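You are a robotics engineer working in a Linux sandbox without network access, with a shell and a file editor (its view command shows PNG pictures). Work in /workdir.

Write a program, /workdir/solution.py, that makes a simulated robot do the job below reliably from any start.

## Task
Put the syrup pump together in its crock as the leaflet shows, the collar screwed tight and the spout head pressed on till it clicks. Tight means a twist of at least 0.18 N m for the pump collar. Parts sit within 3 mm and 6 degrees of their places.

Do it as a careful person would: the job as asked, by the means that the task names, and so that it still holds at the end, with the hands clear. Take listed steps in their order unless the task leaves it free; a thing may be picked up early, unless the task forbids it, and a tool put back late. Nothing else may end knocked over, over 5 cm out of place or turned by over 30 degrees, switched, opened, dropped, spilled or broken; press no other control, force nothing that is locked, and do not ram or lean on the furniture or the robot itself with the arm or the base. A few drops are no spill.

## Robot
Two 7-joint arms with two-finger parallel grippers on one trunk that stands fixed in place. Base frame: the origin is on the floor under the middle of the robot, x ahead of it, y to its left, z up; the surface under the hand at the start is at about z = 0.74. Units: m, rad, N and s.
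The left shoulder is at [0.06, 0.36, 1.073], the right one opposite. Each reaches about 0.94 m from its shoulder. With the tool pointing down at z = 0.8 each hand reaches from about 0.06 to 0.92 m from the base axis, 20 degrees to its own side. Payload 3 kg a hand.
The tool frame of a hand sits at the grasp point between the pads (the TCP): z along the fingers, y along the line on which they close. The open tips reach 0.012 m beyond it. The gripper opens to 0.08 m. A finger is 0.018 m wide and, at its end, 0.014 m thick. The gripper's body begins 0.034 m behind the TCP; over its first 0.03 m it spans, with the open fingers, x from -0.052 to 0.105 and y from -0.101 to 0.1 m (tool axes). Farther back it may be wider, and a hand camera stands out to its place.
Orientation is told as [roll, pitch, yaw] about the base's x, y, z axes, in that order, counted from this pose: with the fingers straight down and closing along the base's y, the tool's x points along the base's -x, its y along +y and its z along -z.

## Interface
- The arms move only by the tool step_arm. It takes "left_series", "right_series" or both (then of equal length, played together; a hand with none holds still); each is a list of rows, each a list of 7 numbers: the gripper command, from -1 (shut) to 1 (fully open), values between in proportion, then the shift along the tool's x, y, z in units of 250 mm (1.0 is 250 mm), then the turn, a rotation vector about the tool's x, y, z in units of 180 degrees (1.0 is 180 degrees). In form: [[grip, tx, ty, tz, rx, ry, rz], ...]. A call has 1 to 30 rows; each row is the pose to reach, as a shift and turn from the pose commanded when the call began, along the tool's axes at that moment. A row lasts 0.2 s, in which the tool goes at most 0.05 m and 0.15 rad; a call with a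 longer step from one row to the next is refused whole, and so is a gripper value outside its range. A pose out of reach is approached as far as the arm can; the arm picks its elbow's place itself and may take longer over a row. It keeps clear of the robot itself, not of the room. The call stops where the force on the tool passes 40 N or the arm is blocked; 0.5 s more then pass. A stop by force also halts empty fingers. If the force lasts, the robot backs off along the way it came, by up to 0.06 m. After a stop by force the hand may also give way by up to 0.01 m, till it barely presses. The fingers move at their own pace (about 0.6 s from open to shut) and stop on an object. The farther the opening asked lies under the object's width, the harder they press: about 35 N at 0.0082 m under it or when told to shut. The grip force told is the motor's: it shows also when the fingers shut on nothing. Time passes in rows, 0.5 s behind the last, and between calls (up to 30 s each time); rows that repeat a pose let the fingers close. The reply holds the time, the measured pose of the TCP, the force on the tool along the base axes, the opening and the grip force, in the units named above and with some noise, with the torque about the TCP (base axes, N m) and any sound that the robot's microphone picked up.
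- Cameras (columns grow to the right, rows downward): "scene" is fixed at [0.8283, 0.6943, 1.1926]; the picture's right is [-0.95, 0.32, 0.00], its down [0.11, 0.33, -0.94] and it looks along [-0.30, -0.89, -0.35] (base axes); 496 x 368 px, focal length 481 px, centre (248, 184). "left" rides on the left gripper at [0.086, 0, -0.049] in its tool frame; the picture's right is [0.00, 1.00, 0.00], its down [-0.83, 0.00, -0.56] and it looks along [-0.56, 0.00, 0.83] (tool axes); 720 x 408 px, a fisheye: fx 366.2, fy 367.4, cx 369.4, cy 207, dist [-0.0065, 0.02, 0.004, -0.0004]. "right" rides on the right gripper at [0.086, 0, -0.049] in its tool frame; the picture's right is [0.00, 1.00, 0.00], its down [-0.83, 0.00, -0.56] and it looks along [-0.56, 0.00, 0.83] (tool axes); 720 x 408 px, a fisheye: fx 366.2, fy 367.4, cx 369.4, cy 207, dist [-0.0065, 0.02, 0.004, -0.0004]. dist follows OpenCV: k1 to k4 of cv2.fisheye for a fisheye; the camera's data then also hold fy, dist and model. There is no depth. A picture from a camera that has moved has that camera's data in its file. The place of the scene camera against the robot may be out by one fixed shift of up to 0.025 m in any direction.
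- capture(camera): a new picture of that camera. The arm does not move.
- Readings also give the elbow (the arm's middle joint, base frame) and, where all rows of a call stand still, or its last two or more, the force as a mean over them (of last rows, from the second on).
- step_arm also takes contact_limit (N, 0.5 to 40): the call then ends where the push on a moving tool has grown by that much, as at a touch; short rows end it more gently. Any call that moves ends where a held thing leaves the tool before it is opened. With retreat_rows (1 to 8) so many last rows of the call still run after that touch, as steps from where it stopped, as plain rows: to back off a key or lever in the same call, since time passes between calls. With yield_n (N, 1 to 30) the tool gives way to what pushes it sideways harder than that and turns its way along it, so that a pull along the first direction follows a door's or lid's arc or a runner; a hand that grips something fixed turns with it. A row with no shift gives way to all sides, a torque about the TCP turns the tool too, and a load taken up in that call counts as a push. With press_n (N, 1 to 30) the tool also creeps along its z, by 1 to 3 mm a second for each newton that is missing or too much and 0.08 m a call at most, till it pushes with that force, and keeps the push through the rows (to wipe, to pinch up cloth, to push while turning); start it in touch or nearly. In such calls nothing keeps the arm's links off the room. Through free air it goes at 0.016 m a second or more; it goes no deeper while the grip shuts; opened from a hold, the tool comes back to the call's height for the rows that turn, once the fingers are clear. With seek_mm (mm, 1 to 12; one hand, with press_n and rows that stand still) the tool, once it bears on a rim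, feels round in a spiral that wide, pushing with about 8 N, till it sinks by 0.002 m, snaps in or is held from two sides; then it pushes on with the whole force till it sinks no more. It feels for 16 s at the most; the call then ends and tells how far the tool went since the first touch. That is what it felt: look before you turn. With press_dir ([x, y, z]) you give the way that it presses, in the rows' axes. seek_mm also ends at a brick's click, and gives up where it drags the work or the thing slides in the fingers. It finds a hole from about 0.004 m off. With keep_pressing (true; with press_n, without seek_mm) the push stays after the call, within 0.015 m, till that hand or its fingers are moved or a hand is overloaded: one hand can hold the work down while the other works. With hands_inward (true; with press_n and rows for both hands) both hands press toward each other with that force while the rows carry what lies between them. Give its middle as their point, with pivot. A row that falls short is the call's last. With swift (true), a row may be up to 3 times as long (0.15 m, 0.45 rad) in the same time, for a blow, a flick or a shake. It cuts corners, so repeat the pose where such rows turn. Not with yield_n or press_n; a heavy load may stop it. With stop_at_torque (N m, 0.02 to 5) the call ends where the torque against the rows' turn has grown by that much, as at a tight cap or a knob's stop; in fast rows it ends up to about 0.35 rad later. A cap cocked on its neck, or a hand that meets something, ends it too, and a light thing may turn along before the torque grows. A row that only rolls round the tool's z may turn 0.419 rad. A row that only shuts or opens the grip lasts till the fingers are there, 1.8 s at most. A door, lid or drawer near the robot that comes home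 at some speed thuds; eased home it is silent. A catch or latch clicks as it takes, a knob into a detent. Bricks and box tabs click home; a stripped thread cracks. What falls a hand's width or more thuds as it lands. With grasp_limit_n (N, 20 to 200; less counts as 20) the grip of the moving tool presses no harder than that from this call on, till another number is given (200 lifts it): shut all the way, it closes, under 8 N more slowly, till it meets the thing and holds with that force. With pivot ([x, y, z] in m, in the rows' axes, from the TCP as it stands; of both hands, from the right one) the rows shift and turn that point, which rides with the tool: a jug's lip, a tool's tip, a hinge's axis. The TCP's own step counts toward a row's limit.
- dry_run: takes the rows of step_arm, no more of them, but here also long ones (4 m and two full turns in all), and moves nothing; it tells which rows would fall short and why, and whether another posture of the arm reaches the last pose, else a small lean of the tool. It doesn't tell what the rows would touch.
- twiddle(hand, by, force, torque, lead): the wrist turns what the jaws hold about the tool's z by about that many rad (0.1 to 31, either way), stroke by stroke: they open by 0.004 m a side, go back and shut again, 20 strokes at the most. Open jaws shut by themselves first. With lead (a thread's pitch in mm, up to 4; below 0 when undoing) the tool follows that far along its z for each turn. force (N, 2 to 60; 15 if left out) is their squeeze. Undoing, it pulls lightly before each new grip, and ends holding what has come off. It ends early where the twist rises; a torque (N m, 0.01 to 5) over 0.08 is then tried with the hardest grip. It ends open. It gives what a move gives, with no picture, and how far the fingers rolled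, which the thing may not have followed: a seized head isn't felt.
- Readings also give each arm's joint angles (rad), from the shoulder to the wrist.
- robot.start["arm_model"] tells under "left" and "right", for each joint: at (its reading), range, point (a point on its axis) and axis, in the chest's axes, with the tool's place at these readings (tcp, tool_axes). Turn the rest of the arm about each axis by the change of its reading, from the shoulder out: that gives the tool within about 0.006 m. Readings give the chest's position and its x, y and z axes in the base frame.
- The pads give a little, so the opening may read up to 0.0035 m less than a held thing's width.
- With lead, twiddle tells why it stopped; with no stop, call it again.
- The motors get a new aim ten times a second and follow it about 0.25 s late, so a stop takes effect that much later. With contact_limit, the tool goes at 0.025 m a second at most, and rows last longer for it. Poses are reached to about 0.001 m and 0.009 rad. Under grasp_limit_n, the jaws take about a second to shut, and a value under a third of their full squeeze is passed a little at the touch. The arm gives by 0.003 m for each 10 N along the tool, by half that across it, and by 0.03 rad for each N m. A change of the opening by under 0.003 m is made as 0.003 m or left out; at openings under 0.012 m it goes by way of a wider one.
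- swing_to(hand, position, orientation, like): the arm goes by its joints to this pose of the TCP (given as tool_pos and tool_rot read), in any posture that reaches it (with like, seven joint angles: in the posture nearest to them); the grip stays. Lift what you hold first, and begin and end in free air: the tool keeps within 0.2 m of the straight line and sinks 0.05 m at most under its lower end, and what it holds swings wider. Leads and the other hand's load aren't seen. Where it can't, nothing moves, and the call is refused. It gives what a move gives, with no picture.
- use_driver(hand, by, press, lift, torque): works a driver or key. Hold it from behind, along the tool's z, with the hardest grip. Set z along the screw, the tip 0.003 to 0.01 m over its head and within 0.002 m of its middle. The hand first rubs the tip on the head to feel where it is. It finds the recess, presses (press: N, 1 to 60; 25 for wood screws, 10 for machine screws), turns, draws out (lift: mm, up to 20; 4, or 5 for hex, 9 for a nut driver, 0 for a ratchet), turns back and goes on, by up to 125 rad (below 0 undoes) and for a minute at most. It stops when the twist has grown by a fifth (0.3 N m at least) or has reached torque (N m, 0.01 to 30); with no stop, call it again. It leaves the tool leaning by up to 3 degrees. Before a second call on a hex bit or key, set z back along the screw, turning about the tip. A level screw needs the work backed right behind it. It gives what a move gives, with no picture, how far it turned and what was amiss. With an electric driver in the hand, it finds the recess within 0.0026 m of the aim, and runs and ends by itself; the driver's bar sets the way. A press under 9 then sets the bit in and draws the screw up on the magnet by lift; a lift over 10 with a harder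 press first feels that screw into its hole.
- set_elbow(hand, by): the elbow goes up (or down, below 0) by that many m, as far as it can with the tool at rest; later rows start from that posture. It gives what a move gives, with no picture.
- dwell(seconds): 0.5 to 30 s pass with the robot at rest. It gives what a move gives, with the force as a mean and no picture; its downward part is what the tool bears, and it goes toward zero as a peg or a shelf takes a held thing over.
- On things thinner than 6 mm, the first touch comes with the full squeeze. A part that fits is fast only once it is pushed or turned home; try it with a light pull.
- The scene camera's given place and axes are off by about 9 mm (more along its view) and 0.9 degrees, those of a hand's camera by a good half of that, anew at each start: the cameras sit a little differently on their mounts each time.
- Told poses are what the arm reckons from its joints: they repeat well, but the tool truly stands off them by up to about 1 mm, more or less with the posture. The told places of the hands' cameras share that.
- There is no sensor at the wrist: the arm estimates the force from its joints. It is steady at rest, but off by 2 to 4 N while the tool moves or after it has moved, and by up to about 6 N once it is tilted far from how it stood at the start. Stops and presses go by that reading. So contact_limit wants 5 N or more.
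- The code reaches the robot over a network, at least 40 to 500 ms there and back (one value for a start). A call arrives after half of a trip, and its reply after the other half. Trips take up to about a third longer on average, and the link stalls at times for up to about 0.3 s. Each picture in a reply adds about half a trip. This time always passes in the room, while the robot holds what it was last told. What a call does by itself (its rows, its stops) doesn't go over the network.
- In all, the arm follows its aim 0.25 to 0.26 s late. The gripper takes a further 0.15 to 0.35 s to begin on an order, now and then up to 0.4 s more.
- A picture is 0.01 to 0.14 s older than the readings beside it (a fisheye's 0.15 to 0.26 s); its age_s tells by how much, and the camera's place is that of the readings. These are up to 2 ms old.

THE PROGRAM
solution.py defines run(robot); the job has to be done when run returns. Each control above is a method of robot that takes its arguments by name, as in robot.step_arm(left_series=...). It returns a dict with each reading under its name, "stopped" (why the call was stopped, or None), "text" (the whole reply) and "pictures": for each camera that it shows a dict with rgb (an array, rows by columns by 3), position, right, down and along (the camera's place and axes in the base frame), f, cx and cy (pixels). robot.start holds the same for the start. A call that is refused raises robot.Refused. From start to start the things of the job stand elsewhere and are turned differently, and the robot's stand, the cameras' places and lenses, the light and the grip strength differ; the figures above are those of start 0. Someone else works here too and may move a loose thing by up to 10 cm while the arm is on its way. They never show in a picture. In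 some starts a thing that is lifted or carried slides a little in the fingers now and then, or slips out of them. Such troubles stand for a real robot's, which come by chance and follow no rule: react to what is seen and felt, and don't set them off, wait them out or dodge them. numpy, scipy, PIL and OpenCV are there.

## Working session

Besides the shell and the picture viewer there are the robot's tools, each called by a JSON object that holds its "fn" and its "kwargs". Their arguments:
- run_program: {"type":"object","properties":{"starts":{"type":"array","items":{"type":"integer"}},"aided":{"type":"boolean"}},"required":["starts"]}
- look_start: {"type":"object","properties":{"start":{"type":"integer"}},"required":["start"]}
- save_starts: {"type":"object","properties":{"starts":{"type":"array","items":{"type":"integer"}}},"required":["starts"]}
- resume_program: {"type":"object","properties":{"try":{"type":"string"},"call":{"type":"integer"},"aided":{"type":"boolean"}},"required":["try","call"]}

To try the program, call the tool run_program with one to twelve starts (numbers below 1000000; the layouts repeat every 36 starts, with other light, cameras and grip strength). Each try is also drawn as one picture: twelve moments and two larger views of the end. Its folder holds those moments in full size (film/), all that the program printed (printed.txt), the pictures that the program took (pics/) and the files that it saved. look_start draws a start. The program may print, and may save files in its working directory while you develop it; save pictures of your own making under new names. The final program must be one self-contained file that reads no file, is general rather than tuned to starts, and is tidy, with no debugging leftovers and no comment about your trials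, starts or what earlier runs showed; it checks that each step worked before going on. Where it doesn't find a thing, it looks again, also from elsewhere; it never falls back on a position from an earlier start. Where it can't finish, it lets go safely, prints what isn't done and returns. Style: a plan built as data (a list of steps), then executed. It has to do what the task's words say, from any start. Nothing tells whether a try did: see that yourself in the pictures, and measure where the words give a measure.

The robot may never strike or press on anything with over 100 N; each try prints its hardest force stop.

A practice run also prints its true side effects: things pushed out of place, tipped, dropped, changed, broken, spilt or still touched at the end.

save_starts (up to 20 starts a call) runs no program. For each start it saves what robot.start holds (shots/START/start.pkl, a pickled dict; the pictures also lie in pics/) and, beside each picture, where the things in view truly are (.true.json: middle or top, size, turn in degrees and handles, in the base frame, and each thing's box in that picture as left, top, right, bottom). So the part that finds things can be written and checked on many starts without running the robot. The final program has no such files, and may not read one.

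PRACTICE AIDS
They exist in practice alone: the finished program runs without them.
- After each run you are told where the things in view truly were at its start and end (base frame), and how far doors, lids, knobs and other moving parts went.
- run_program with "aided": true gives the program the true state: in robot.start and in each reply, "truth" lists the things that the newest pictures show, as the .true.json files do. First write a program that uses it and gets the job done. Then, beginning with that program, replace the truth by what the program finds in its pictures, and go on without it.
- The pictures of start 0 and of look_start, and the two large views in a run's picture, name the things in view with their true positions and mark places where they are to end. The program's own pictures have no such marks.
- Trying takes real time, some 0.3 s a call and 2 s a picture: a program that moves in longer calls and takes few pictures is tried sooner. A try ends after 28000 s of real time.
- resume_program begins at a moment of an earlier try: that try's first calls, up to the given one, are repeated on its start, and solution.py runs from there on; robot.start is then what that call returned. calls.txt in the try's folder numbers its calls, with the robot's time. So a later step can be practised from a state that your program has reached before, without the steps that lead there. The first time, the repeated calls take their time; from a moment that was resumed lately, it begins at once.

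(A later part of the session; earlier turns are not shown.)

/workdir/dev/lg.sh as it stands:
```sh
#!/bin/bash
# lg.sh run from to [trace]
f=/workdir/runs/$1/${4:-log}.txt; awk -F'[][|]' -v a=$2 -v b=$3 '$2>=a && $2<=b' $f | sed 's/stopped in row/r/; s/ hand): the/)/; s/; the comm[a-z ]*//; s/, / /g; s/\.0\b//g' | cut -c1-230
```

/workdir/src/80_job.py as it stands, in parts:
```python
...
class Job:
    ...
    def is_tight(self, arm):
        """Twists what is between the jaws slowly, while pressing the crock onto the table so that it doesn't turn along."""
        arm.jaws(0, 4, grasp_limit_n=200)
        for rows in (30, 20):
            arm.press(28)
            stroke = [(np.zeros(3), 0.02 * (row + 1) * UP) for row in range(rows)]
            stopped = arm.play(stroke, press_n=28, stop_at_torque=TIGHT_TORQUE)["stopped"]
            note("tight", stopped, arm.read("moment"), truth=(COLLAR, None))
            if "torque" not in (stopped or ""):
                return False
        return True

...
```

{"fn": "run_program", "kwargs": {"starts": [10,22,28,32,19,35], "aided": true}}

```text
start 10: the program ran to its end; ended at 2071 s after 1098 calls; force stops 0; side effects: none; picture: runs/064_start10/film.png
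truly, at the start (base frame, m): neck seal middle [0.602, 0.139, 0.759], turned -106.0 degrees; pump barrel middle [0.816, 0.297, 0.796], turned -104.0 degrees; valve ball middle [0.868, 0.153, 0.748], turned 16.0 degrees; pump spring middle [0.586, -0.171, 0.765], turned 116.0 degrees; pump plunger middle [0.705, -0.09, 0.779], turned -172.0 degrees; portion ring middle [0.369, -0.079, 0.747], turned 4.0 degrees; pump collar middle [0.462, -0.141, 0.752], turned 58.0 degrees; spout head middle [0.491, 0.045, 0.755], turned -79.0 degrees; syrup pump leaflet middle [0.858, -0.215, 0.873], turned -129.0 degrees; valve rest middle [0.61, 0.169, 0.75], turned -106.0 degrees; syrup crock middle [0.601, -0.035, 0.809], turned -135.0 degrees; drying block middle [0.76, 0.095, 0.765], turned -135.0 degrees
truly, at the end (base frame, m): 
[135|218|v27] TROUBLE the fingers don't hold the neck seal || T [0.592, 0.184, 0.756] tilt 154 yaw 145.0 z [0.741, 0.771]
[420|787|v68] TROUBLE something is in the hand's way at the block || T [0.868, 0.153, 0.748] tilt 0 yaw 16.0 z [0.74, 0.756]
[529|1000|v91] TROUBLE the ball is not where it was || T [0.868, 0.153, 0.748] tilt 0 yaw 16.0 z [0.74, 0.756]
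[643|1214|v114] TROUBLE something is in the hand's way at the ball || T [0.868, 0.153, 0.748] tilt 0 yaw 16.0 z [0.74, 0.756]
[755|1430|v137] TROUBLE something is in the hand's way at the ball || T [0.868, 0.153, 0.748] tilt 0 yaw 16.0 z [0.74, 0.756]
[869|1646|v160] TROUBLE something is in the hand's way at the ball || T [0.868, 0.153, 0.748] tilt 0 yaw 16.0 z [0.74, 0.756]
[978|1847|v183] TROUBLE the ball is not where it was || T [0.868, 0.153, 0.748] tilt 0 yaw 16.0 z [0.74, 0.756]
[1092|2058|v206] TROUBLE something is in the hand's way at the ball || T [0.868, 0.153, 0.748] tilt 0 yaw 16.0 z [0.74, 0.756]
too many
cpu 225 calls 1098 views 207

start 22: the program ran to its end; ended at 1685 s after 825 calls; force stops 0; side effects: none; picture: runs/064_start22/film.png
truly, at the start (base frame, m): neck seal middle [0.631, 0.054, 0.759], turned -139.0 degrees; pump barrel middle [0.649, 0.203, 0.796], turned -120.0 degrees; valve ball middle [0.853, -0.007, 0.748], turned 173.0 degrees; pump spring middle [0.758, 0.2, 0.765], turned -117.0 degrees; pump plunger middle [0.454, -0.076, 0.779], turned -50.0 degrees; portion ring middle [0.515, -0.02, 0.747], turned 175.0 degrees; pump collar middle [0.554, -0.291, 0.752], turned -79.0 degrees; spout head middle [0.442, -0.139, 0.755], turned 50.0 degrees; valve rest middle [0.655, 0.075, 0.75], turned -139.0 degrees; drying block middle [0.76, 0.025, 0.765], turned -135.0 degrees; syrup crock middle [0.601, -0.106, 0.809], turned -135.0 degrees; syrup pump leaflet middle [0.803, -0.306, 0.873], turned -128.0 degrees; teal muesli card middle [0.868, 0.356, 0.771], turned -135.0 degrees; orange granola card middle [0.837, 0.387, 0.771], turned -135.0 degrees; card holder middle [0.852, 0.371, 0.751], turned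 -135.0 degrees; hopper seal middle [0.936, 0.288, 0.747], turned -135.0 degrees
truly, at the end (base frame, m): pump plunger middle [0.601, -0.106, 0.89], turned -103.0 degrees; portion ring middle [0.601, -0.106, 0.899], turned 40.0 degrees; pump collar middle [0.601, -0.106, 0.879], turned -27.0 degrees; spout head middle [0.58, -0.088, 0.932], turned -130.0 degrees
[315|633|v46] TROUBLE room had to be made at the ball || T [0.853, -0.007, 0.748] tilt 0 yaw 173.0 z [0.74, 0.756]
[498|964|v79] TROUBLE the spring is not in its place || T [0.601, -0.105, 0.826] tilt 0 yaw 172.0 z [0.801, 0.851]
The pump is put together, the collar is tight and the spout head has clicked.
cpu 111 calls 825 views 128

start 28: the program ran to its end; ended at 1500 s after 752 calls; force stops 0; side effects: none; picture: runs/064_start28/film.png
truly, at the start (base frame, m): neck seal middle [0.744, 0.21, 0.759], turned -127.0 degrees; pump barrel middle [0.587, 0.163, 0.796], turned -115.0 degrees; valve ball middle [0.677, -0.086, 0.748], turned 125.0 degrees; pump spring middle [0.728, 0.337, 0.765], turned -67.0 degrees; pump plunger middle [0.489, 0.119, 0.779], turned -63.0 degrees; portion ring middle [0.822, 0.027, 0.747], turned -61.0 degrees; pump collar middle [0.523, -0.168, 0.752], turned 147.0 degrees; spout head middle [0.444, -0.05, 0.755], turned 7.0 degrees; syrup crock middle [0.672, 0.035, 0.809], turned -135.0 degrees; valve rest middle [0.763, 0.235, 0.75], turned -127.0 degrees
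truly, at the end (base frame, m): pump plunger middle [0.652, 0.015, 0.89], turned -139.0 degrees; portion ring middle [0.652, 0.016, 0.899], turned -133.0 degrees; pump collar middle [0.651, 0.016, 0.879], turned -59.0 degrees; spout head middle [0.631, 0.033, 0.932], turned -131.0 degrees
[546|1140|v75] TROUBLE room had to be made at the portion ring || T [0.822, 0.027, 0.747] tilt 0 yaw -61.0 z [0.74, 0.755]
The pump is put together, the collar is tight and the spout head has clicked.
cpu 111 calls 752 views 113

start 32: the program ran to its end; ended at 2439 s after 1235 calls; force stops 0; side effects: none; picture: runs/064_start32/film.png
truly, at the start (base frame, m): neck seal middle [0.354, 0.425, 0.759], turned -88.0 degrees; pump barrel middle [0.426, 0.595, 0.796], turned 123.0 degrees; valve ball middle [0.418, 0.386, 0.748], turned -7.0 degrees; pump spring middle [0.607, 0.363, 0.765], turned -47.0 degrees; pump plunger middle [0.486, 0.422, 0.779], turned 37.0 degrees; portion ring middle [0.428, 0.16, 0.747], turned 93.0 degrees; pump collar middle [0.31, 0.218, 0.752], turned -16.0 degrees; spout head middle [0.33, 0.331, 0.755], turned 104.0 degrees; valve rest middle [0.353, 0.457, 0.75], turned -88.0 degrees; syrup crock middle [0.5, 0.3, 0.809], turned -90.0 degrees; drying block middle [0.549, 0.489, 0.765], turned -105.0 degrees; syrup pump leaflet middle [0.787, 0.338, 0.873], turned -77.0 degrees
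truly, at the end (base frame, m): pump plunger middle [0.501, 0.299, 0.89], turned -73.0 degrees; portion ring middle [0.501, 0.299, 0.899], turned 139.0 degrees; pump collar middle [0.5, 0.3, 0.879], turned 145.0 degrees; spout head middle [0.33, 0.331, 0.755], turned 104.0 degrees; valve rest middle [0.352, 0.457, 0.75], turned -88.0 degrees; syrup crock middle [0.5, 0.3, 0.809], turned -84.0 degrees; drying block middle [0.549, 0.489, 0.765], turned -105.0 degrees
[300|583|v46] TROUBLE the right arm stopped: it fell short || T [0.418, 0.386, 0.748] tilt 0 yaw -7.0 z [0.74, 0.756]
[396|764|v67] TROUBLE the right arm stopped: it fell short || T [0.418, 0.386, 0.748] tilt 0 yaw -7.0 z [0.74, 0.756]
[492|946|v88] TROUBLE the right arm stopped: it fell short || T [0.418, 0.386, 0.748] tilt 0 yaw -7.0 z [0.74, 0.756]
[588|1128|v109] TROUBLE the right arm stopped: it fell short || T [0.418, 0.386, 0.748] tilt 0 yaw -7.0 z [0.74, 0.756]
[684|1308|v130] TROUBLE the right arm stopped: it fell short || T [0.418, 0.386, 0.748] tilt 0 yaw -7.0 z [0.74, 0.756]
[780|1489|v151] TROUBLE the right arm stopped: it fell short || T [0.418, 0.386, 0.748] tilt 0 yaw -7.0 z [0.74, 0.756]
[1159|2312|v209] TROUBLE the right arm stopped: it fell short || T [0.33, 0.331, 0.755] tilt 0 yaw 104.0 z [0.74, 0.771]
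[1229|2429|v225] TROUBLE the left arm stopped: it fell short || T [0.33, 0.331, 0.755] tilt 0 yaw 104.0 z [0.74, 0.771]
too many
cpu 167 calls 1235 views 226

start 19: the program ran to its end; ended at 1767 s after 756 calls; force stops 0; side effects: none; picture: runs/064_start19/film.png
truly, at the start (base frame, m): neck seal middle [0.549, 0.104, 0.759], turned -122.0 degrees; pump barrel middle [0.572, 0.011, 0.796], turned -138.0 degrees; valve ball middle [0.844, -0.005, 0.748], turned 19.0 degrees; pump spring middle [0.499, 0.042, 0.765], turned -144.0 degrees; pump plunger middle [0.711, 0.199, 0.779], turned 69.0 degrees; portion ring middle [0.532, -0.096, 0.747], turned -17.0 degrees; pump collar middle [0.513, -0.245, 0.752], turned -147.0 degrees; spout head middle [0.389, -0.192, 0.755], turned -155.0 degrees; valve rest middle [0.566, 0.131, 0.75], turned -122.0 degrees; syrup pump leaflet middle [0.778, -0.324, 0.873], turned -138.0 degrees; syrup crock middle [0.636, -0.071, 0.809], turned -135.0 degrees
truly, at the end (base frame, m): pump plunger middle [0.636, -0.067, 0.89], turned 29.0 degrees; portion ring middle [0.636, -0.067, 0.899], turned 14.0 degrees; pump collar middle [0.636, -0.067, 0.879], turned -166.0 degrees; spout head middle [0.617, -0.046, 0.932], turned -138.0 degrees
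[136|283|v27] TROUBLE the fingers don't hold the neck seal || T [0.548, 0.105, 0.762] tilt 7 yaw -121.0 z [0.756, 0.768]
The pump is put together, the collar is tight and the spout head has clicked.
cpu 78 calls 756 views 113

start 35: the program ran to its end; ended at 1264 s after 637 calls; force stops 0; side effects: none; picture: runs/064_start35/film.png
truly, at the start (base frame, m): neck seal middle [0.762, 0.064, 0.759], turned -135.0 degrees; pump barrel middle [0.576, -0.052, 0.796], turned -163.0 degrees; valve ball middle [0.738, 0.204, 0.748], turned 90.0 degrees; pump spring middle [0.854, -0.118, 0.765], turned 101.0 degrees; pump plunger middle [0.692, 0.019, 0.779], turned -165.0 degrees; portion ring middle [0.524, -0.116, 0.747], turned -40.0 degrees; pump collar middle [0.781, -0.158, 0.752], turned -130.0 degrees; spout head middle [0.437, -0.096, 0.755], turned -51.0 degrees; syrup crock middle [0.672, -0.106, 0.809], turned -135.0 degrees; valve rest middle [0.785, 0.087, 0.75], turned -135.0 degrees; drying block middle [0.831, 0.025, 0.765], turned -135.0 degrees
truly, at the end (base frame, m): pump plunger middle [0.672, -0.105, 0.89], turned -163.0 degrees; portion ring middle [0.672, -0.105, 0.899], turned 94.0 degrees; pump collar middle [0.672, -0.105, 0.879], turned -91.0 degrees; spout head middle [0.654, -0.084, 0.933], turned -141.0 degrees
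The pump is put together, the collar is tight and the spout head has clicked.
cpu 50 calls 637 views 91
```

```bash
cd /workdir; echo == 10; dev/lg.sh 064_start10 112 118 | grep -E "stand|ball"; dev/lg.sh 064_start10 395 430 | grep -v "room crock" | cut -c1-200;  dev/lg.sh 064_start10 412 424 trace| cut -c1-170; dev/lg.sh 064_start10 430 660 | grep -E "stand|grasp|confirm|stop" | cut -c1-170; echo == 32; dev/lg.sh 064_start32 290 304 | cut -c1-170; dev/lg.sh 064_start32 290 304 trace | cut -c1-150;  dev/lg.sh 064_start32 1140 1235 | cut -c1-170; dev/lg.sh 064_start32 1150 1162 trace | cut -c1-150; dev/lg.sh 064_start32 1220 1232 trace | cut -c1-150
```

```text
== 10
[114|166|v25] found ball 0.238 [0.8684 0.1545 0.74] || T [0.868 0.153 0.748] tilt 0 yaw 16 z [0.74 0.756] err [0.4 1.5 0]
[114|166|v25] stand block 0.3735 [0.7989 0.1351 0.74] -134.8
[114|166|v25] stand rest 0.3565 [0.5984 0.141 0.74] -109
[398|708|v66]   stop step_arm r 13 (right) force on the tool changed by as much as was askedNone [0.6016 -0.0339 0.8982] [-0.5 -0.4 0.5] 0.0295
[399|710|v66]   stop step_arm r 3 (right) force on the tool changed by as much as was askedNone [0.6016 -0.0338 0.8982] [-0.4 -0.2 0.3] 0.0295
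[400|712|v66] pushed 0.6 || T [0.601 -0.035 0.829] tilt 0 yaw -149 z [0.773 0.885]
[412|732|v68] crock 0.8452 [0.1 0 0] || T [0.601 -0.035 0.809] tilt 0 yaw -135 z [0.74 0.878] err [0.6 1.2 -0] dyaw -0.5
[412|732|v68] on seat barrel 0.7347 [-0.4 -0.2 0.7] [-1.1 0.4 0] || T [0.601 -0.035 0.829] tilt 0 yaw -149 z [0.773 0.885] err [1.2 1.4 1.2]
[412|732|v68] STEP ball False
[412|732|v68] room block [0 0 0] 13.85 False
[412|732|v68] room block [0 0 0] 3.683 False
[412|732|v68] room block [-0 0 0] 1.863 0.7429
[412|732|v68] room block [-0 0 0] 1.702 0.7413
[412|732|v68] room block [-0 -0 0] 1.635 0.7506
[412|732|v68] room block [0 -0 0] 2.215 0.7647
[412|732|v68] room block [0 -0 0] 12.24 False
[419|786|v68]   stop step_arm r 10 (left) force on the tool changed by as much as was askedNone [0.7893 0.1456 0.8021] [1 0.9 -0.4] 0.08
[420|787|v68]   stop step_arm r 4 (left) force on the tool changed by as much as was askedNone [0.789 0.1454 0.8022] [0.7 0.5 -0.7] 0.08
[420|787|v68] TROUBLE something is in the hand's way at the block || T [0.868 0.153 0.748] tilt 0 yaw 16 z [0.74 0.756]
[426|798|v68] STEP ball True
[413|762.5] step_arm 5  r [0.6017 -0.0353 1.0999] [-0.003 0.002 0.246] [0.2 -0.9 -0.8] 0.0296 0.1 Mz 0.01   T [0.868 0.153 0.748] 0 16
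[414|765.6] swing_to 0  r [0.3806 -0.4992 1.1199] [0.001 0.003 0.002] [-0.4 -0.7 0.1] 0.0296 0 Mz 0.05   T [0.868 0.153 0.748] 0 16
[415|769.9] swing_to 0  l [0.7788 0.1493 1.1006] [0 -0.005 -2.222] [-1.6 -0.2 -0.9] 0.0661 0 Mz 0   T [0.868 0.153 0.748] 0 16
[416|771.3] step_arm 2  l [0.7788 0.1493 1.1004] [0 -0.005 -2.222] [-1.6 -0.3 -1] 0.08 0.1 Mz 0   T [0.868 0.153 0.748] 0 16
[417|776.5] step_arm 23  l [0.7883 0.1455 0.8742] [-0.004 0.004 -2.22] [-0.4 1.7 -1.6] 0.08 0 Mz 0.09   T [0.868 0.153 0.748] 0 16
[418|783.2] step_arm 30 contact_limit=6 l [0.7885 0.1452 0.8141] [0 0.006 -2.227] [0.8 -0.7 -0.3] 0.08 0 Mz 0.1   T [0.868 0.153 0.748] 0 16
[419|785.8] step_arm 16 contact_limit=6 l [0.7893 0.1456 0.8021] [0.01 -0.002 -2.227] [1 0.9 -0.4] 0.08 0.2 Mz 0.09 r 10 (left) force on the tool changed  T [0.868 0.153 
[420|787.3] step_arm 10 contact_limit=6 l [0.789 0.1454 0.8022] [0.009 -0.005 -2.227] [0.7 0.5 -0.7] 0.08 0.1 Mz 0.1 r 4 (left) force on the tool changed   T [0.868 0.153
[421|788.1] step_arm 1  l [0.789 0.1453 0.8023] [0.007 -0.005 -2.227] [1.1 0.3 -1.4] 0.08 0 Mz 0.1   T [0.868 0.153 0.748] 0 16
[422|789.4] step_arm 3  l [0.789 0.1453 0.8023] [0.007 -0.005 -2.227] [1.1 0.3 -1.6] 0.08 0.1 Mz 0.1   T [0.868 0.153 0.748] 0 16
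[423|790.8] step_arm 4  l [0.7888 0.145 0.8176] [0.005 -0.005 -2.227] [0.5 2.3 -3.5] 0.08 0 Mz 0.06   T [0.868 0.153 0.748] 0 16
[424|792.6] step_arm 5  l [0.789 0.1451 0.863] [0.007 -0.005 -2.227] [1 0.1 -1.4] 0.08 0 Mz -0.28   T [0.868 0.153 0.748] 0 16
[482|867|v82] stand block 0.2607 [0.8003 0.1348 0.74] -135.4
[519|960|v89] grasp ball drop in left 10.02 6.922 22.92 22.92
[526|992|v90] confirm ball 0.3836 [0.8681 0.1541 0.74] || T [0.868 0.153 0.748] tilt 0 yaw 16 z [0.74 0.756] err [0.1 1.1 0]
[529|1000|v91] confirm ball 0.1094 [0.8658 0.1578 0.74] || T [0.868 0.153 0.748] tilt 0 yaw 16 z [0.74 0.756] err [-2.2 4.8 0]
[591|1075|v105] stand block 0.2852 [0.7881 0.1454 0.74] -128
[628|1166|v112] grasp ball drop in left 4.499 2.664 17.19 17.19
[635|1198|v113] confirm ball 0.9687 [0.8683 0.1541 0.74] || T [0.868 0.153 0.748] tilt 0 yaw 16 z [0.74 0.756] err [0.3 1.1 0]
[638|1206|v114] confirm ball 0.969 [0.8685 0.1537 0.74] || T [0.868 0.153 0.748] tilt 0 yaw 16 z [0.74 0.756] err [0.5 0.7 0]
[642|1212|v114]   stop step_arm r 14 (left) force on the tool changed by as much as was askedNone [0.8695 0.1536 0.7717] [-0.1 -0.5 1.6] 0.0319
[643|1214|v114]   stop step_arm r 5 (left) force on the tool changed by as much as was askedNone [0.8696 0.1536 0.7716] [1 0.4 0.5] 0.0319
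== 32
[295|564|v46] crock 0.8012 [-0.1 -0 0] || T [0.5 0.3 0.809] tilt 0 yaw -90 z [0.74 0.878] err [-0.7 -0.3 -0] dyaw 0.5
[295|564|v46] on seat barrel 0.6822 [-0.1 0.1 0.4] [0.4 0.4 -0] || T [0.5 0.3 0.83] tilt 0 yaw 86 z [0.774 0.886] err [-0.4 -0.5 -0]
[295|564|v46] STEP ball False
[295|564|v46] grasp ball drop in right 2.33 0.007077 34.38 34.38
[298|576|v46] swing refused
[300|583|v46] TROUBLE the right arm stopped: it fell short || T [0.418 0.386 0.748] tilt 0 yaw -7 z [0.74 0.756]
[301|587|v46] STEP ball True
[291|555.3] step_arm 5  l [0.4996 0.2994 1.1002] [-0.005 -0.002 0.161] [0.3 -2.1 -1.4] 0.0304 0 Mz 0.27   T [0.5 0.3 0.83] 0 86
[292|558.4] swing_to 0  l [0.4997 0.2998 1.0998] [0 -0.003 -1.436] [-0.8 -0.6 0] 0.0304 0 Mz 0.1   T [0.5 0.3 0.83] 0 86
[293|562.4] step_arm 16  l [0.499 0.3006 0.94] [-0.002 -0.003 -1.435] [-1.1 -1 -1.4] 0.0304 0.2 Mz 0.23   T [0.5 0.3 0.83] 0 86
[296|573.2] step_arm 5  l [0.4993 0.2994 1.1001] [-0.002 0.002 -1.434] [-0.3 -0.7 -0.2] 0.0304 0 Mz 0.19   T [0.418 0.386 0.748] 0 -7
[297|575.5] swing_to 0  l [0.3793 0.5002 1.12] [-0.001 -0.003 0.002] [0.2 -1.2 -1] 0.0304 0 Mz 0.09   T [0.418 0.386 0.748] 0 -7
[299|582.3] step_arm 30  r [0.5047 0.3059 1.1026] [-0.084 0.541 2.962] [1.3 -1.5 -0.1] 0.0578 0.1 Mz 0.25   T [0.418 0.386 0.748] 0 -7
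[300|583.3] step_arm 12  r [0.5048 0.3058 1.1022] [-0.084 0.541 2.96] [0.7 -1.6 -0.3] 0.0578 0.1 Mz 0.33   T [0.418 0.386 0.748] 0 -7
[301|586.9] swing_to 0  r [0.38 -0.5003 1.1195] [0 0.002 -0.003] [0 -0.6 -0.6] 0.0578 0.1 Mz 0.12   T [0.418 0.386 0.748] 0 -7
[302|589.5] swing_to 0  l [0.5597 0.1994 1.1002] [0.002 0.497 0.002] [-0.2 0 -1.4] 0.0304 0.1 Mz 0.09   T [0.418 0.386 0.748] 0 -7
[1149|2291|v208] crock 0.8504 [0.1 -0.2 0] || T [0.5 0.3 0.809] tilt 0 yaw -84 z [0.74 0.878] err [-0.6 -0.6 -0] dyaw -5.5
[1149|2291|v208] on seat portion ring 0.7817 [1.4 -0.5 0.5] [0.7 0.5 -0] || T [0.501 0.299 0.899] tilt 0 yaw 139 z [0.891 0.906] err [-0.1 -0.3 0]
[1149|2291|v208] STEP spout head False
[1154|2300|v209] crock 0.8256 [-1.1 0.1 0] || T [0.5 0.3 0.809] tilt 0 yaw -84 z [0.74 0.878] err [-1.7 -0.6 -0] dyaw -5.5
[1154|2300|v209] label -174.5 0.9893 || T [0.5 0.3 0.809] tilt 0 yaw -84 z [0.74 0.878] err [-1.7 -0.6 -0] dyaw -0.5
[1154|2300|v209] grasp spout head click on right 1.178 1.063e-07 5.73 5.73
[1157|2304|v209] swing refused
[1159|2312|v209] TROUBLE the right arm stopped: it fell short || T [0.33 0.331 0.755] tilt 0 yaw 104 z [0.74 0.771]
[1160|2316|v209] STEP spout head True
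[1167|2326|v211] first look 0.6884 [0.4992 0.2997 0.74]
[1216|2385|v223] crock 0.8302 [0.3 -0.3 0] || T [0.5 0.3 0.809] tilt 0 yaw -84 z [0.74 0.878] err [-0.4 -0.6 -0] dyaw -0.5
[1216|2385|v223] found spout head 0.8183 [0.3024 0.3243 0.74] || T [0.33 0.331 0.755] tilt 0 yaw 104 z [0.74 0.771] err [-0.4 0.2 0.5] dyaw 0.1
[1216|2385|v223] stand block 0.3629 [0.5633 0.5418 0.74] -105
[1225|2405|v225] crock 0.8689 [-0.3 -0 0] || T [0.5 0.3 0.809] tilt 0 yaw -84 z [0.74 0.878] err [-0.8 -0.6 -0] dyaw -0
[1225|2405|v225] on seat spout head -6.562e-05 [0 0.6 -0.3] [0.6739 0.2472 1.2769] || T [0.33 0.331 0.755] tilt 0 yaw 104 z [0.74 0.771] err [141.6 -34.7 177.1] dyaw 173.
[1225|2405|v225] candidate spout head 0.8182 [0.3024 0.3243 0.7555] 0 || T [0.33 0.331 0.755] tilt 0 yaw 104 z [0.74 0.771]
[1225|2405|v225] candidate spout head 0.2215 [0.237 0.4462 0.7602] 85.7 || T [0.33 0.331 0.755] tilt 0 yaw 104 z [0.74 0.771]
[1225|2405|v225] candidate spout head 0.2198 [0.2367 0.5532 0.7602] 85.7 || T [0.33 0.331 0.755] tilt 0 yaw 104 z [0.74 0.771]
[1225|2405|v225] candidate spout head 0.1885 [0.2369 0.6255 0.7602] 85.7 || T [0.33 0.331 0.755] tilt 0 yaw 104 z [0.74 0.771]
[1229|2429|v225] TROUBLE the left arm stopped: it fell short || T [0.33 0.331 0.755] tilt 0 yaw 104 z [0.74 0.771]
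[1235|2439|v225] STEP spout head True
[1150|2293.5] step_arm 4  l [0.4997 0.2992 1.1006] [0.001 0.007 -1.435] [-1.7 0.2 -1.4] 0.0442 0.1 Mz 0.16   T [0.33 0.331 0.755] 0 104
[1151|2296.4] swing_to 0  l [0.3695 0.2983 1.1001] [0 0.002 0.012] [-0.8 0.1 -1.4] 0.0442 0 Mz 0.04   T [0.33 0.331 0.755] 0 104
[1152|2298.2] step_arm 5  l [0.3694 0.2984 1.0604] [0 0.002 0.01] [0.1 0.6 -0.5] 0.0442 0 Mz 0.17   T [0.33 0.331 0.755] 0 104
[1155|2302.1] step_arm 2  l [0.3692 0.2986 1.1006] [-0.001 0 0.01] [0 0.7 -2.3] 0.0442 0 Mz 0   T [0.33 0.331 0.755] 0 104
[1156|2304] swing_to 0  l [0.3798 0.5 1.1198] [0 -0.005 -0.002] [-0.3 0.2 -1.1] 0.0442 0.2 Mz 0.02   T [0.33 0.331 0.755] 0 104
[1158|2311] step_arm 30  r [0.3497 0.2934 1.1007] [0.011 -0.094 -2.805] [1.9 -0.1 2.7] 0.0763 0 Mz 0.12   T [0.33 0.331 0.755] 0 104
[1159|2312] step_arm 3  r [0.3489 0.294 1.1011] [0.01 -0.094 -2.807] [1.7 -0.6 2.9] 0.0763 0 Mz -0.01   T [0.33 0.331 0.755] 0 104
[1160|2315.5] swing_to 0  r [0.3798 -0.5001 1.1202] [0 -0.005 -0.002] [0.3 0.2 0.2] 0.0763 0 Mz 0.29   T [0.33 0.331 0.755] 0 104
[1161|2318.1] swing_to 0  l [0.5601 0.1997 1.0995] [0.002 0.496 0.002] [-1.5 0.6 0.7] 0.0442 0.1 Mz 0.12   T [0.33 0.331 0.755] 0 104
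[1221|2397.7] step_arm 3  l [0.4995 0.2992 1.1005] [0 0.004 0.161] [-0.7 0.9 -1.9] 0.0442 0 Mz -0.06   T [0.33 0.331 0.755] 0 104
[1222|2400.8] swing_to 0  l [0.4999 0.2997 1.1] [-0.002 -0.002 -1.438] [-1.4 1.9 -1] 0.0442 0 Mz 0.17   T [0.33 0.331 0.755] 0 104
[1223|2403.5] step_arm 10  l [0.4995 0.2993 1.0031] [-0.002 -0.002 -1.436] [-1.3 0.2 -0.9] 0.0442 0.1 Mz 0.11   T [0.33 0.331 0.755] 0 104
[1226|2418.4] step_arm 3  l [0.4987 0.2991 1.1001] [0 -0.002 -1.436] [0.1 0.7 -1.1] 0.0442 0.1 Mz -0.02   T [0.33 0.331 0.755] 0 104
[1227|2423.4] swing_to 0  l [0.303 0.3245 1.1004] [-0.003 0 1.55] [-0.8 0.3 0.1] 0.0442 0.1 Mz -0.04   T [0.33 0.331 0.755] 0 104
[1228|2427.8] step_arm 22  l [0.303 0.3238 0.9341] [0.005 0 1.555] [0.5 0.9 0] 0.0442 0.1 Mz 0.01   T [0.33 0.331 0.755] 0 104
[1229|2429] step_arm 5  l [0.3048 0.3241 0.9267] [0.005 0 1.555] [-0.6 0.7 -0.6] 0.0442 0.1 Mz 0.1   T [0.33 0.331 0.755] 0 104
[1230|2429.9] step_arm 1  l [0.3047 0.324 0.9274] [0.005 0.002 1.555] [-0.8 0.8 -0.5] 0.0442 0.1 Mz 0.08   T [0.33 0.331 0.755] 0 104
[1231|2431.3] step_arm 3  l [0.3047 0.3241 0.9272] [0.005 0 1.555] [-0.7 0.9 -0.4] 0.0442 0.1 Mz 0.09   T [0.33 0.331 0.755] 0 104
[1232|2432.6] step_arm 3  l [0.305 0.3242 0.9423] [0.005 0.002 1.555] [-0.8 1.1 -2.3] 0.0442 0 Mz 0.02   T [0.33 0.331 0.755] 0 104
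```

```bash
cd /workdir && echo == 22; dev/lg.sh 064_start22 305 316 trace | cut -c1-150; dev/lg.sh 064_start22 112 600 | grep -E "stand|inside|grasp|MOVED" | cut -c1-170; echo == 28;  dev/lg.sh 064_start28 536 548 trace | cut -c1-150; grep -h "inside" runs/06[34]*/log.txt | awk '{print $3,$4,$5}' | sort | tr '\n' ';'
```

```text
== 22
[305|616.1] step_arm 15 contact_limit=6 l [0.7982 0.0639 0.7844] [0 0.103 -2.353] [0.6 -0.4 1.4] 0.08 0.1 Mz 0.17   T [0.853 -0.007 0.748] 0 173
[306|617] step_arm 1  l [0.7982 0.0639 0.7846] [0 0.103 -2.353] [0.6 -0.4 1.3] 0.08 0 Mz 0.16   T [0.853 -0.007 0.748] 0 173
[307|618] step_arm 1  l [0.7982 0.0639 0.7846] [0 0.103 -2.353] [0.6 -0.5 1.3] 0.08 0.1 Mz 0.17   T [0.853 -0.007 0.748] 0 173
[308|618.9] step_arm 1  l [0.7988 0.0657 0.7857] [-0.002 0.094 -2.353] [0.3 -0.7 0.9] 0.08 0.1 Mz 0.02   T [0.853 -0.007 0.748] 0 173
[309|620.8] step_arm 4 grasp_limit_n=40 l [0.7987 0.0657 0.7855] [-0.002 0.094 -2.355] [0.1 -0.6 0.4] 0.0598 30.4 Mz -0.02   T [0.853 -0.007 0.748] 0 
[310|622.1] step_arm 3  l [0.7987 0.0657 0.7855] [-0.002 0.096 -2.355] [-0.7 0.3 1.1] 0.0598 30.1 Mz 0   T [0.853 -0.007 0.748] 0 173
[311|626.8] step_arm 20  l [0.7726 0.0893 0.7892] [0.005 0.1 -2.353] [0.2 -0.6 5.9] 0.06 30.1 Mz 0.09   T [0.853 -0.007 0.748] 0 173
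[312|627.7] step_arm 1  l [0.7726 0.0896 0.7892] [0.007 0.099 -2.353] [-1.4 0.8 6.9] 0.06 30 Mz 0.11   T [0.853 -0.007 0.748] 0 173
[313|629.9] step_arm 3  l [0.7726 0.0897 0.7891] [0.005 0.098 -2.353] [0.2 -0.3 0.8] 0.0798 0 Mz 0.05   T [0.853 -0.007 0.748] 0 173
[314|631.4] step_arm 4  l [0.7709 0.0885 0.8009] [0.007 0.098 -2.353] [0.5 -0.4 0.7] 0.0798 0.1 Mz 0   T [0.853 -0.007 0.748] 0 173
[315|633.1] step_arm 5  l [0.7705 0.0886 0.8453] [0.005 0.098 -2.353] [-0.3 0.5 -0.8] 0.0798 0.1 Mz -0.05   T [0.853 -0.007 0.748] 0 173
[316|634] step_arm 1  l [0.7704 0.0884 0.8467] [0.005 0.098 -2.353] [-0.8 0.4 -1] 0.0798 0 Mz -0.06   T [0.853 -0.007 0.748] 0 173
[115|179|v25] stand block 0.4438 [0.7983 0.0642 0.74] -134.8
[115|179|v25] stand rest 0.2787 [0.6288 0.0569 0.74] -140.6
[115|179|v25] grasp neck seal lay aside left 0.7257 0.1251 0 0
[135|237|v27] MOVED neck seal [0.631 0.054 0.762] [0.639 0.04 0.76] 24
[135|237|v27] MOVED valve rest [0.653 0.077 0.75] [0.658 0.07 0.75] 0
[141|253|v27] MOVED neck seal [0.511 0.049 0.751] [0.512 0.049 0.746] 2
[143|257|v27] MOVED neck seal [0.512 0.05 0.743] [0.506 0.045 0.743] 0
[167|311|v31] grasp neck seal centre right 0.8261 3.065e-05 0 0
[237|442|v38] grasp barrel push home left 0.7282 5.696e-22 0 0
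[311|627|v46] MOVED drying block [0.76 0.025 0.765] [0.734 0.049 0.765] 0
[377|717|v60] stand block 0.339 [0.7725 0.0888 0.74] -134.8
[382|736|v61] inside ball 0.3382 0 || T [0.853 -0.007 0.748] tilt 0 yaw 173 z [0.74 0.756] err [-252.1 -97.7 55]
[412|806|v67] grasp ball drop in left 2.741 0.04162 34.38 34.38
[454|884|v73] inside ball 2.731 0 || T [0.601 -0.107 0.804] tilt 113 yaw -18 z [0.793 0.814] err [-0 1.6 -1]
[454|884|v73] grasp spring drop in left 1.073 2.016e-07 0 0
[498|964|v79] inside spring 1.866 0.2494 || T [0.601 -0.105 0.826] tilt 0 yaw 172 z [0.801 0.851] err [-0.1 -0.4 -1]
[560|1044|v93] stand block 0.3648 [0.7725 0.0888 0.74] -134.8
[565|1061|v94] inside spring 1.954 0.4858 || T [0.601 -0.105 0.826] tilt 0 yaw 172 z [0.801 0.851] err [0 -0.1 -1]
[570|1069|v95] inside spring 2.552 0.4689 || T [0.601 -0.105 0.826] tilt 0 yaw 172 z [0.801 0.851] err [-0.1 -0.4 -1]
[570|1069|v95] grasp plunger set down right 0.5955 7.397e-05 0 0
== 28
[536|1122.1] step_arm 15 contact_limit=6 l [0.6731 0.0349 0.8989] [-0.002 0.201 -0.525] [-1.5 1 1.1] 0.0762 0.1 Mz -0.19   T [0.822 0.027 0.747] 0 -61
[537|1123] step_arm 1  l [0.6731 0.0362 0.8996] [-0.002 0.201 -0.515] [-1.3 0.9 0.4] 0.0762 0 Mz -0.29   T [0.822 0.027 0.747] 0 -61
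[538|1124] step_arm 1  l [0.6729 0.0361 0.8993] [-0.002 0.201 -0.525] [-1.1 1 -0.3] 0.0762 0.1 Mz -0.24   T [0.822 0.027 0.747] 0 -61
[539|1124.8] step_arm 1  l [0.6727 0.0353 0.8985] [-0.002 0.203 -0.525] [-0.8 1.3 -0.2] 0.0762 0 Mz -0.12   T [0.822 0.027 0.747] 0 -61
[540|1127.2] step_arm 4 grasp_limit_n=40 l [0.673 0.0353 0.8994] [0.005 0.196 -0.524] [-2.7 2.7 2.3] 0.0538 43.1 Mz -0.08   T [0.822 0.027 0.747] 0 -6
[541|1128.4] step_arm 3  l [0.673 0.0353 0.8994] [0.005 0.196 -0.524] [-2.7 2.7 2.3] 0.0538 42.8 Mz -0.08   T [0.822 0.027 0.747] 0 -61
[542|1133.1] step_arm 20  l [0.6493 0.0131 0.9] [0.017 0.201 -0.52] [6.2 7.4 4.5] 0.0538 42.7 Mz -0.22   T [0.822 0.027 0.747] 0 -61
[543|1134] step_arm 1  l [0.6489 0.0129 0.9001] [0.019 0.199 -0.518] [6.2 7 1.7] 0.0538 43.1 Mz -0.23   T [0.822 0.027 0.747] 0 -61
[544|1136.7] step_arm 3  l [0.6496 0.0136 0.9001] [0.016 0.198 -0.519] [-1.5 2 0.2] 0.0758 0.1 Mz -0.26   T [0.822 0.027 0.747] 0 -61
[545|1138.1] step_arm 4  l [0.649 0.0078 0.9143] [-0.005 0.201 -0.522] [-1.5 0.8 -0.9] 0.0758 0.3 Mz -0.29   T [0.822 0.027 0.747] 0 -61
[546|1139.8] step_arm 5  l [0.6492 0.0074 0.959] [-0.003 0.201 -0.522] [-1.2 1.3 -1.4] 0.0758 0.1 Mz -0.23   T [0.822 0.027 0.747] 0 -61
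[547|1140.7] step_arm 1  l [0.6491 0.0075 0.9602] [-0.005 0.203 -0.522] [-1.5 1.6 -1.1] 0.0758 0.2 Mz -0.22   T [0.822 0.027 0.747] 0 -61
[548|1142] step_arm 3  l [0.6491 0.0075 0.9601] [-0.005 0.201 -0.522] [-1.5 1.6 -1.1] 0.0758 0.1 Mz -0.22   T [0.822 0.027 0.747] 0 -61
ball 0.2565 0;ball 0.3261 0;ball 0.3269 0;ball 0.3382 0;ball 0.3384 0;ball 0.362 0;ball 0.3643 0;ball 0.3851 0;ball 0.3874 0;ball 0.3985 0;ball 0.4272 0;ball 0.4683 0;ball 0.4724 0;ball 1.723 0;ball 1.761 0;ball 1.932 0;ball 1.944 0;ball 2.216 0;ball 2.261 0;ball 2.482 0;ball 2.532 0;ball 2.731 0;ball 3.481 0;ball 4.003 0;spring 1.64 0.4803;spring 1.733 0.4925;spring 1.81 0.4552;spring 1.866 0.2494;spring 1.954 0.4858;spring 2.079 0.6062;spring 2.152 0.4279;spring 2.287 0.49;spring 2.333 0.4225;spring 2.417 0.4824;spring 2.552 0.4689;spring 2.836 0.5679;spring 2.909 0.4544;
```

```bash
cd /workdir && for r in runs/06[234]*; do echo "== $r"; awk '/grasp_limit_n=20/ && !s {s=1} s && n<5 {print; n++}' $r/trace.txt | sed 's/, / /g' | awk '{ $1=""; print }' | sed 's/step_arm//; s/grasp_limit_n=20/G/; s/Mz [-0-9.]*//; s/stopped in row/r/; s/(.* hand): the//' | cut -c1-150 | sed -n '1p;2p;3p;4p'; done 2>/dev/null | sed 's/\[[-0-9. ]*\] \(\[[-0-9. ]*\]\) \(\[[-0-9. ]*\]\) \([0-9]\)/\2 \3/' | head -100
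```

```text
== runs/062_start13
  4 G.0 l [1.1 -0.4 -0.9] 0.0394 18.3  T [0.681 0.051 0.759] 0 -134.0
  16 l [1.5 -0.2 0.1] 0.0305 0.3  r 14  held thing left the tool; T [0.683 0.053 0.764] 9 -126.0
  5 l [1.4 -0.3 -0.9] 0.0305 1.1  T [0.683 0.053 0.764] 6 -128.0
  4 G.0 l [1.4 -0.3 -0.7] 0.0178 18.5  T [0.683 0.053 0.764] 0 -129.0
== runs/062_start16
  4 G.0 r [-2.8 -1.2 0.2] 0.0396 20.6  T [0.59 0.07 0.759] 0 -124.0
  17 r [-0.7 0.3 1.8] 0.0304 0.5  r 17  held thing left the tool T [0.589 0.069 0.763] 8 -121.0
  1 r [-1.0 0.6 0.6] 0.0327 8.3  T [0.589 0.069 0.763] 8 -121.0
  4 G.0 r [-1.0 0.2 0.6] 0.0393 21.8  T [0.589 0.069 0.762] 8 -121.0
== runs/062_start17
  4 G.0 r [2.0 -0.3 -0.8] 0.0397 18.8  T [0.446 0.119 0.759] 0 -106.0
  21 r [1.3 0.0 -1.3] 0.0304 2.3  r 15  held thing left the tool T [0.447 0.12 0.764] 0 -106.0
  6 r [0.6 -0.8 -1.2] 0.03 0.6  T [0.447 0.12 0.764] 0 -106.0
  4 G.0 r [0.9 -0.7 -0.7] 0.0179 18.9  T [0.447 0.12 0.764] 0 -106.0
== runs/062_start19
  4 G.0 l [-0.2 0.4 0.4] 0.0391 16.0  T [0.549 0.104 0.759] 0 -122.0
  18 l [1.6 -0.1 2.6] 0.0299 1.0  r 15  held thing left the tool; T [0.548 0.103 0.763] 4 -127.0
  4 l [-0.1 0.1 0.7] 0.0302 0.8  T [0.549 0.103 0.763] 5 -127.0
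  4 G.0 l [0.0 0.0 1.5] 0.0177 16.4  T [0.549 0.103 0.764] 1 -127.0
== runs/062_start6
  4 G.0 r [0.3 0.0 -0.9] 0.0394 20.6  T [0.536 0.135 0.759] 0 -127.0
  17 r [1.1 -0.6 -0.9] 0.0308 1.2  r 12  held thing left the tool T [0.536 0.135 0.764] 0 -124.0
  5 r [-0.2 -0.5 -1.0] 0.0304 1.0  T [0.536 0.135 0.764] 0 -124.0
  4 G.0 r [-0.2 -0.3 -1.0] 0.0179 18.5  T [0.536 0.135 0.764] 0 -126.0
== runs/062_start8
  4 G.0 l [-3.4 1.5 1.1] 0.0399 18.8  T [0.683 0.162 0.759] 0 -122.0
  19 l [-2.2 1.9 -1.7] 0.0308 1.7  r 14  held thing left the tool; T [0.683 0.162 0.764] 0 -123.0
  5 l [-1.5 1.1 -1.5] 0.0308 1.7  T [0.682 0.162 0.764] 1 -120.0
  4 G.0 l [-2.9 1.1 1.7] 0.0179 18.2  T [0.682 0.162 0.764] 0 -118.0
== runs/063_start20
  4 G.0 l [1.2 1.3 1.4] 0.0396 16.9  T [0.519 0.114 0.759] 1 -116.0
  16 l [0.7 1.0 -0.3] 0.0311 0.0  r 16  held thing left the tool; T [0.52 0.111 0.762] 9 -106.0
  3 l [0.5 1.3 0.3] 0.0307 0.1  T [0.513 0.114 0.758] 29 -108.0
  4 G.0 l [0.5 1.4 0.1] 0.0059 37.1  T [0.504 0.115 0.759] 28 -112.0
== runs/063_start23
  4 G.0 l [-0.5 2.0 -1.8] 0.039 19.2  T [0.506 0.041 0.759] 0 -137.0
  17 l [-0.8 1.1 -1.5] 0.0301 0.8  r 13  held thing left the tool; T [0.505 0.041 0.764] 2 -141.0
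  5 l [-1.2 1.6 -2.3] 0.0298 0.4  T [0.505 0.041 0.763] 3 -142.0
  4 G.0 l [-1.4 1.5 -2.4] 0.0176 19.8  T [0.505 0.041 0.764] 0 -141.0
== runs/063_start26
  4 G.0 r [-0.6 -1.1 1.2] 0.04 17.4  T [0.646 0.076 0.759] 0 -129.0
  19 r [-1.6 -0.1 0.4] 0.0307 1.4  r 14  held thing left the tool T [0.646 0.076 0.764] 1 -125.0
  6 r [-1.3 0.3 0.4] 0.0305 1.2  T [0.646 0.076 0.764] 1 -124.0
  4 G.0 r [-0.1 0.2 -0.6] 0.018 16.3  T [0.647 0.076 0.764] 1 -124.0
== runs/063_start28
  4 G.0 l [-1.7 2.3 -0.8] 0.039 21.0  T [0.744 0.21 0.759] 0 -127.0
  18 l [-1.3 1.3 -1.2] 0.0301 0.7  r 13  held thing left the tool; T [0.745 0.211 0.764] 1 -123.0
  3 l [-2.5 0.9 -0.8] 0.0301 1.8  T [0.745 0.212 0.764] 2 -120.0
  4 G.0 l [-2.4 0.7 -0.7] 0.0173 20.0  T [0.745 0.212 0.764] 0 -120.0
== runs/063_start31
  4 G.0 l [-0.2 -0.2 -0.3] 0.0389 17.1  T [0.631 0.067 0.759] 0 -146.0
  16 l [0.7 -0.3 1.3] 0.0319 0.0  r 14  held thing left the tool; T [0.641 0.088 0.766] 89 -15.0
  4 l [0.7 0.4 0.8] 0.0319 0.1  T [0.641 0.087 0.766] 90 -18.0
  4 G.0 l [0.7 0.4 0.8] 0.0 0.1  T [0.641 0.087 0.766] 90 -18.0
== runs/063_start33
  4 G.0 l [0.4 -0.1 -1.0] 0.0394 17.5  T [0.612 0.105 0.759] 0 -137.0
  16 l [-0.8 -0.2 0.8] 0.0333 1.4  r 15  held thing left the tool; T [0.613 0.106 0.762] 10 -133.0
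  4 l [-0.1 -0.8 -0.9] 0.0391 19.8  T [0.613 0.106 0.762] 9 -133.0
  4 G.0 l [-0.1 -0.8 -0.7] 0.0391 19.2  T [0.613 0.106 0.762] 9 -133.0
== runs/064_start10
  4 G.0 l [0.1 -0.3 -1.0] 0.0393 18.8  T [0.602 0.138 0.759] 1 -106.0
  15 l [-0.1 1.0 0.0] 0.0293 0.1  r 12  held thing left the tool; T [0.592 0.184 0.756] 154 145.0
  5 l [0.0 0.8 -1.8] 0.0293 0.1  T [0.592 0.184 0.756] 154 145.0
  4 G.0 l [0.1 0.7 -1.8] 0.0 7.3  T [0.592 0.184 0.756] 154 145.0
== runs/064_start19
  4 G.0 l [-0.2 -0.8 1.3] 0.0386 17.7  T [0.549 0.103 0.759] 1 -122.0
  14 l [0.4 -0.9 0.5] 0.0386 16.4  T [0.548 0.105 0.762] 7 -121.0
  4 G.0 l [0.2 -0.8 0.4] 0.0389 17.0  T [0.548 0.105 0.762] 7 -121.0
  3 l [0.4 -0.8 0.5] 0.0389 17.5  T [0.548 0.105 0.762] 7 -121.0
== runs/064_start22
  4 G.0 l [0.4 0.7 0.9] 0.0387 17.8  T [0.631 0.054 0.759] 0 -138.0
  18 l [0.2 0.1 0.6] 0.0298 0.9  r 13  held thing left the tool; T [0.631 0.055 0.764] 8 -136.0
  6 l [-2.2 2.7 7.8] 0.0318 6.9  T [0.631 0.054 0.762] 8 -136.0
  4 G.0 l [0.3 0.0 0.0] 0.0061 18.3  T [0.639 0.04 0.76] 24 -153.0
== runs/064_start28
  4 G.0 l [-1.6 2.1 0.2] 0.0394 16.6  T [0.744 0.21 0.759] 1 -127.0
  19 l [-2.1 1.8 -1.2] 0.0307 3.6  r 12  held thing left the tool; T [0.744 0.21 0.764] 0 -130.0
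  9 l [-1.6 2.3 -0.8] 0.0301 0.2  T [0.744 0.209 0.764] 0 -120.0
  4 G.0 l [-1.5 2.3 -0.9] 0.0176 19.3  T [0.744 0.209 0.764] 0 -120.0
== runs/064_start32
  4 G.0 l [0.3 -0.7 -1.1] 0.0389 18.6  T [0.354 0.425 0.759] 0 -88.0
  18 l [-0.5 -0.6 -0.9] 0.0306 0.4  r 14  held thing left the tool; T [0.353 0.425 0.765] 3 -85.0
  6 l [-1.0 -0.7 0.3] 0.0306 1.2  T [0.353 0.424 0.764] 1 -83.0
  4 G.0 l [-0.9 -0.6 -0.5] 0.0176 18.4  T [0.353 0.424 0.764] 0 -82.0
== runs/064_start35
  4 G.0 l [-0.6 2.0 -1.5] 0.0398 17.9  T [0.763 0.064 0.759] 0 -135.0
  20 l [1.2 0.8 -1.6] 0.0304 0.9  r 15  held thing left the tool; T [0.762 0.065 0.764] 0 -138.0
  3 l [1.0 0.2 -1.2] 0.0304 1.0  T [0.762 0.065 0.764] 1 -139.0
  4 G.0 l [0.8 -0.5 -1.7] 0.0179 16.6  T [0.762 0.065 0.764] 0 -139.0
```

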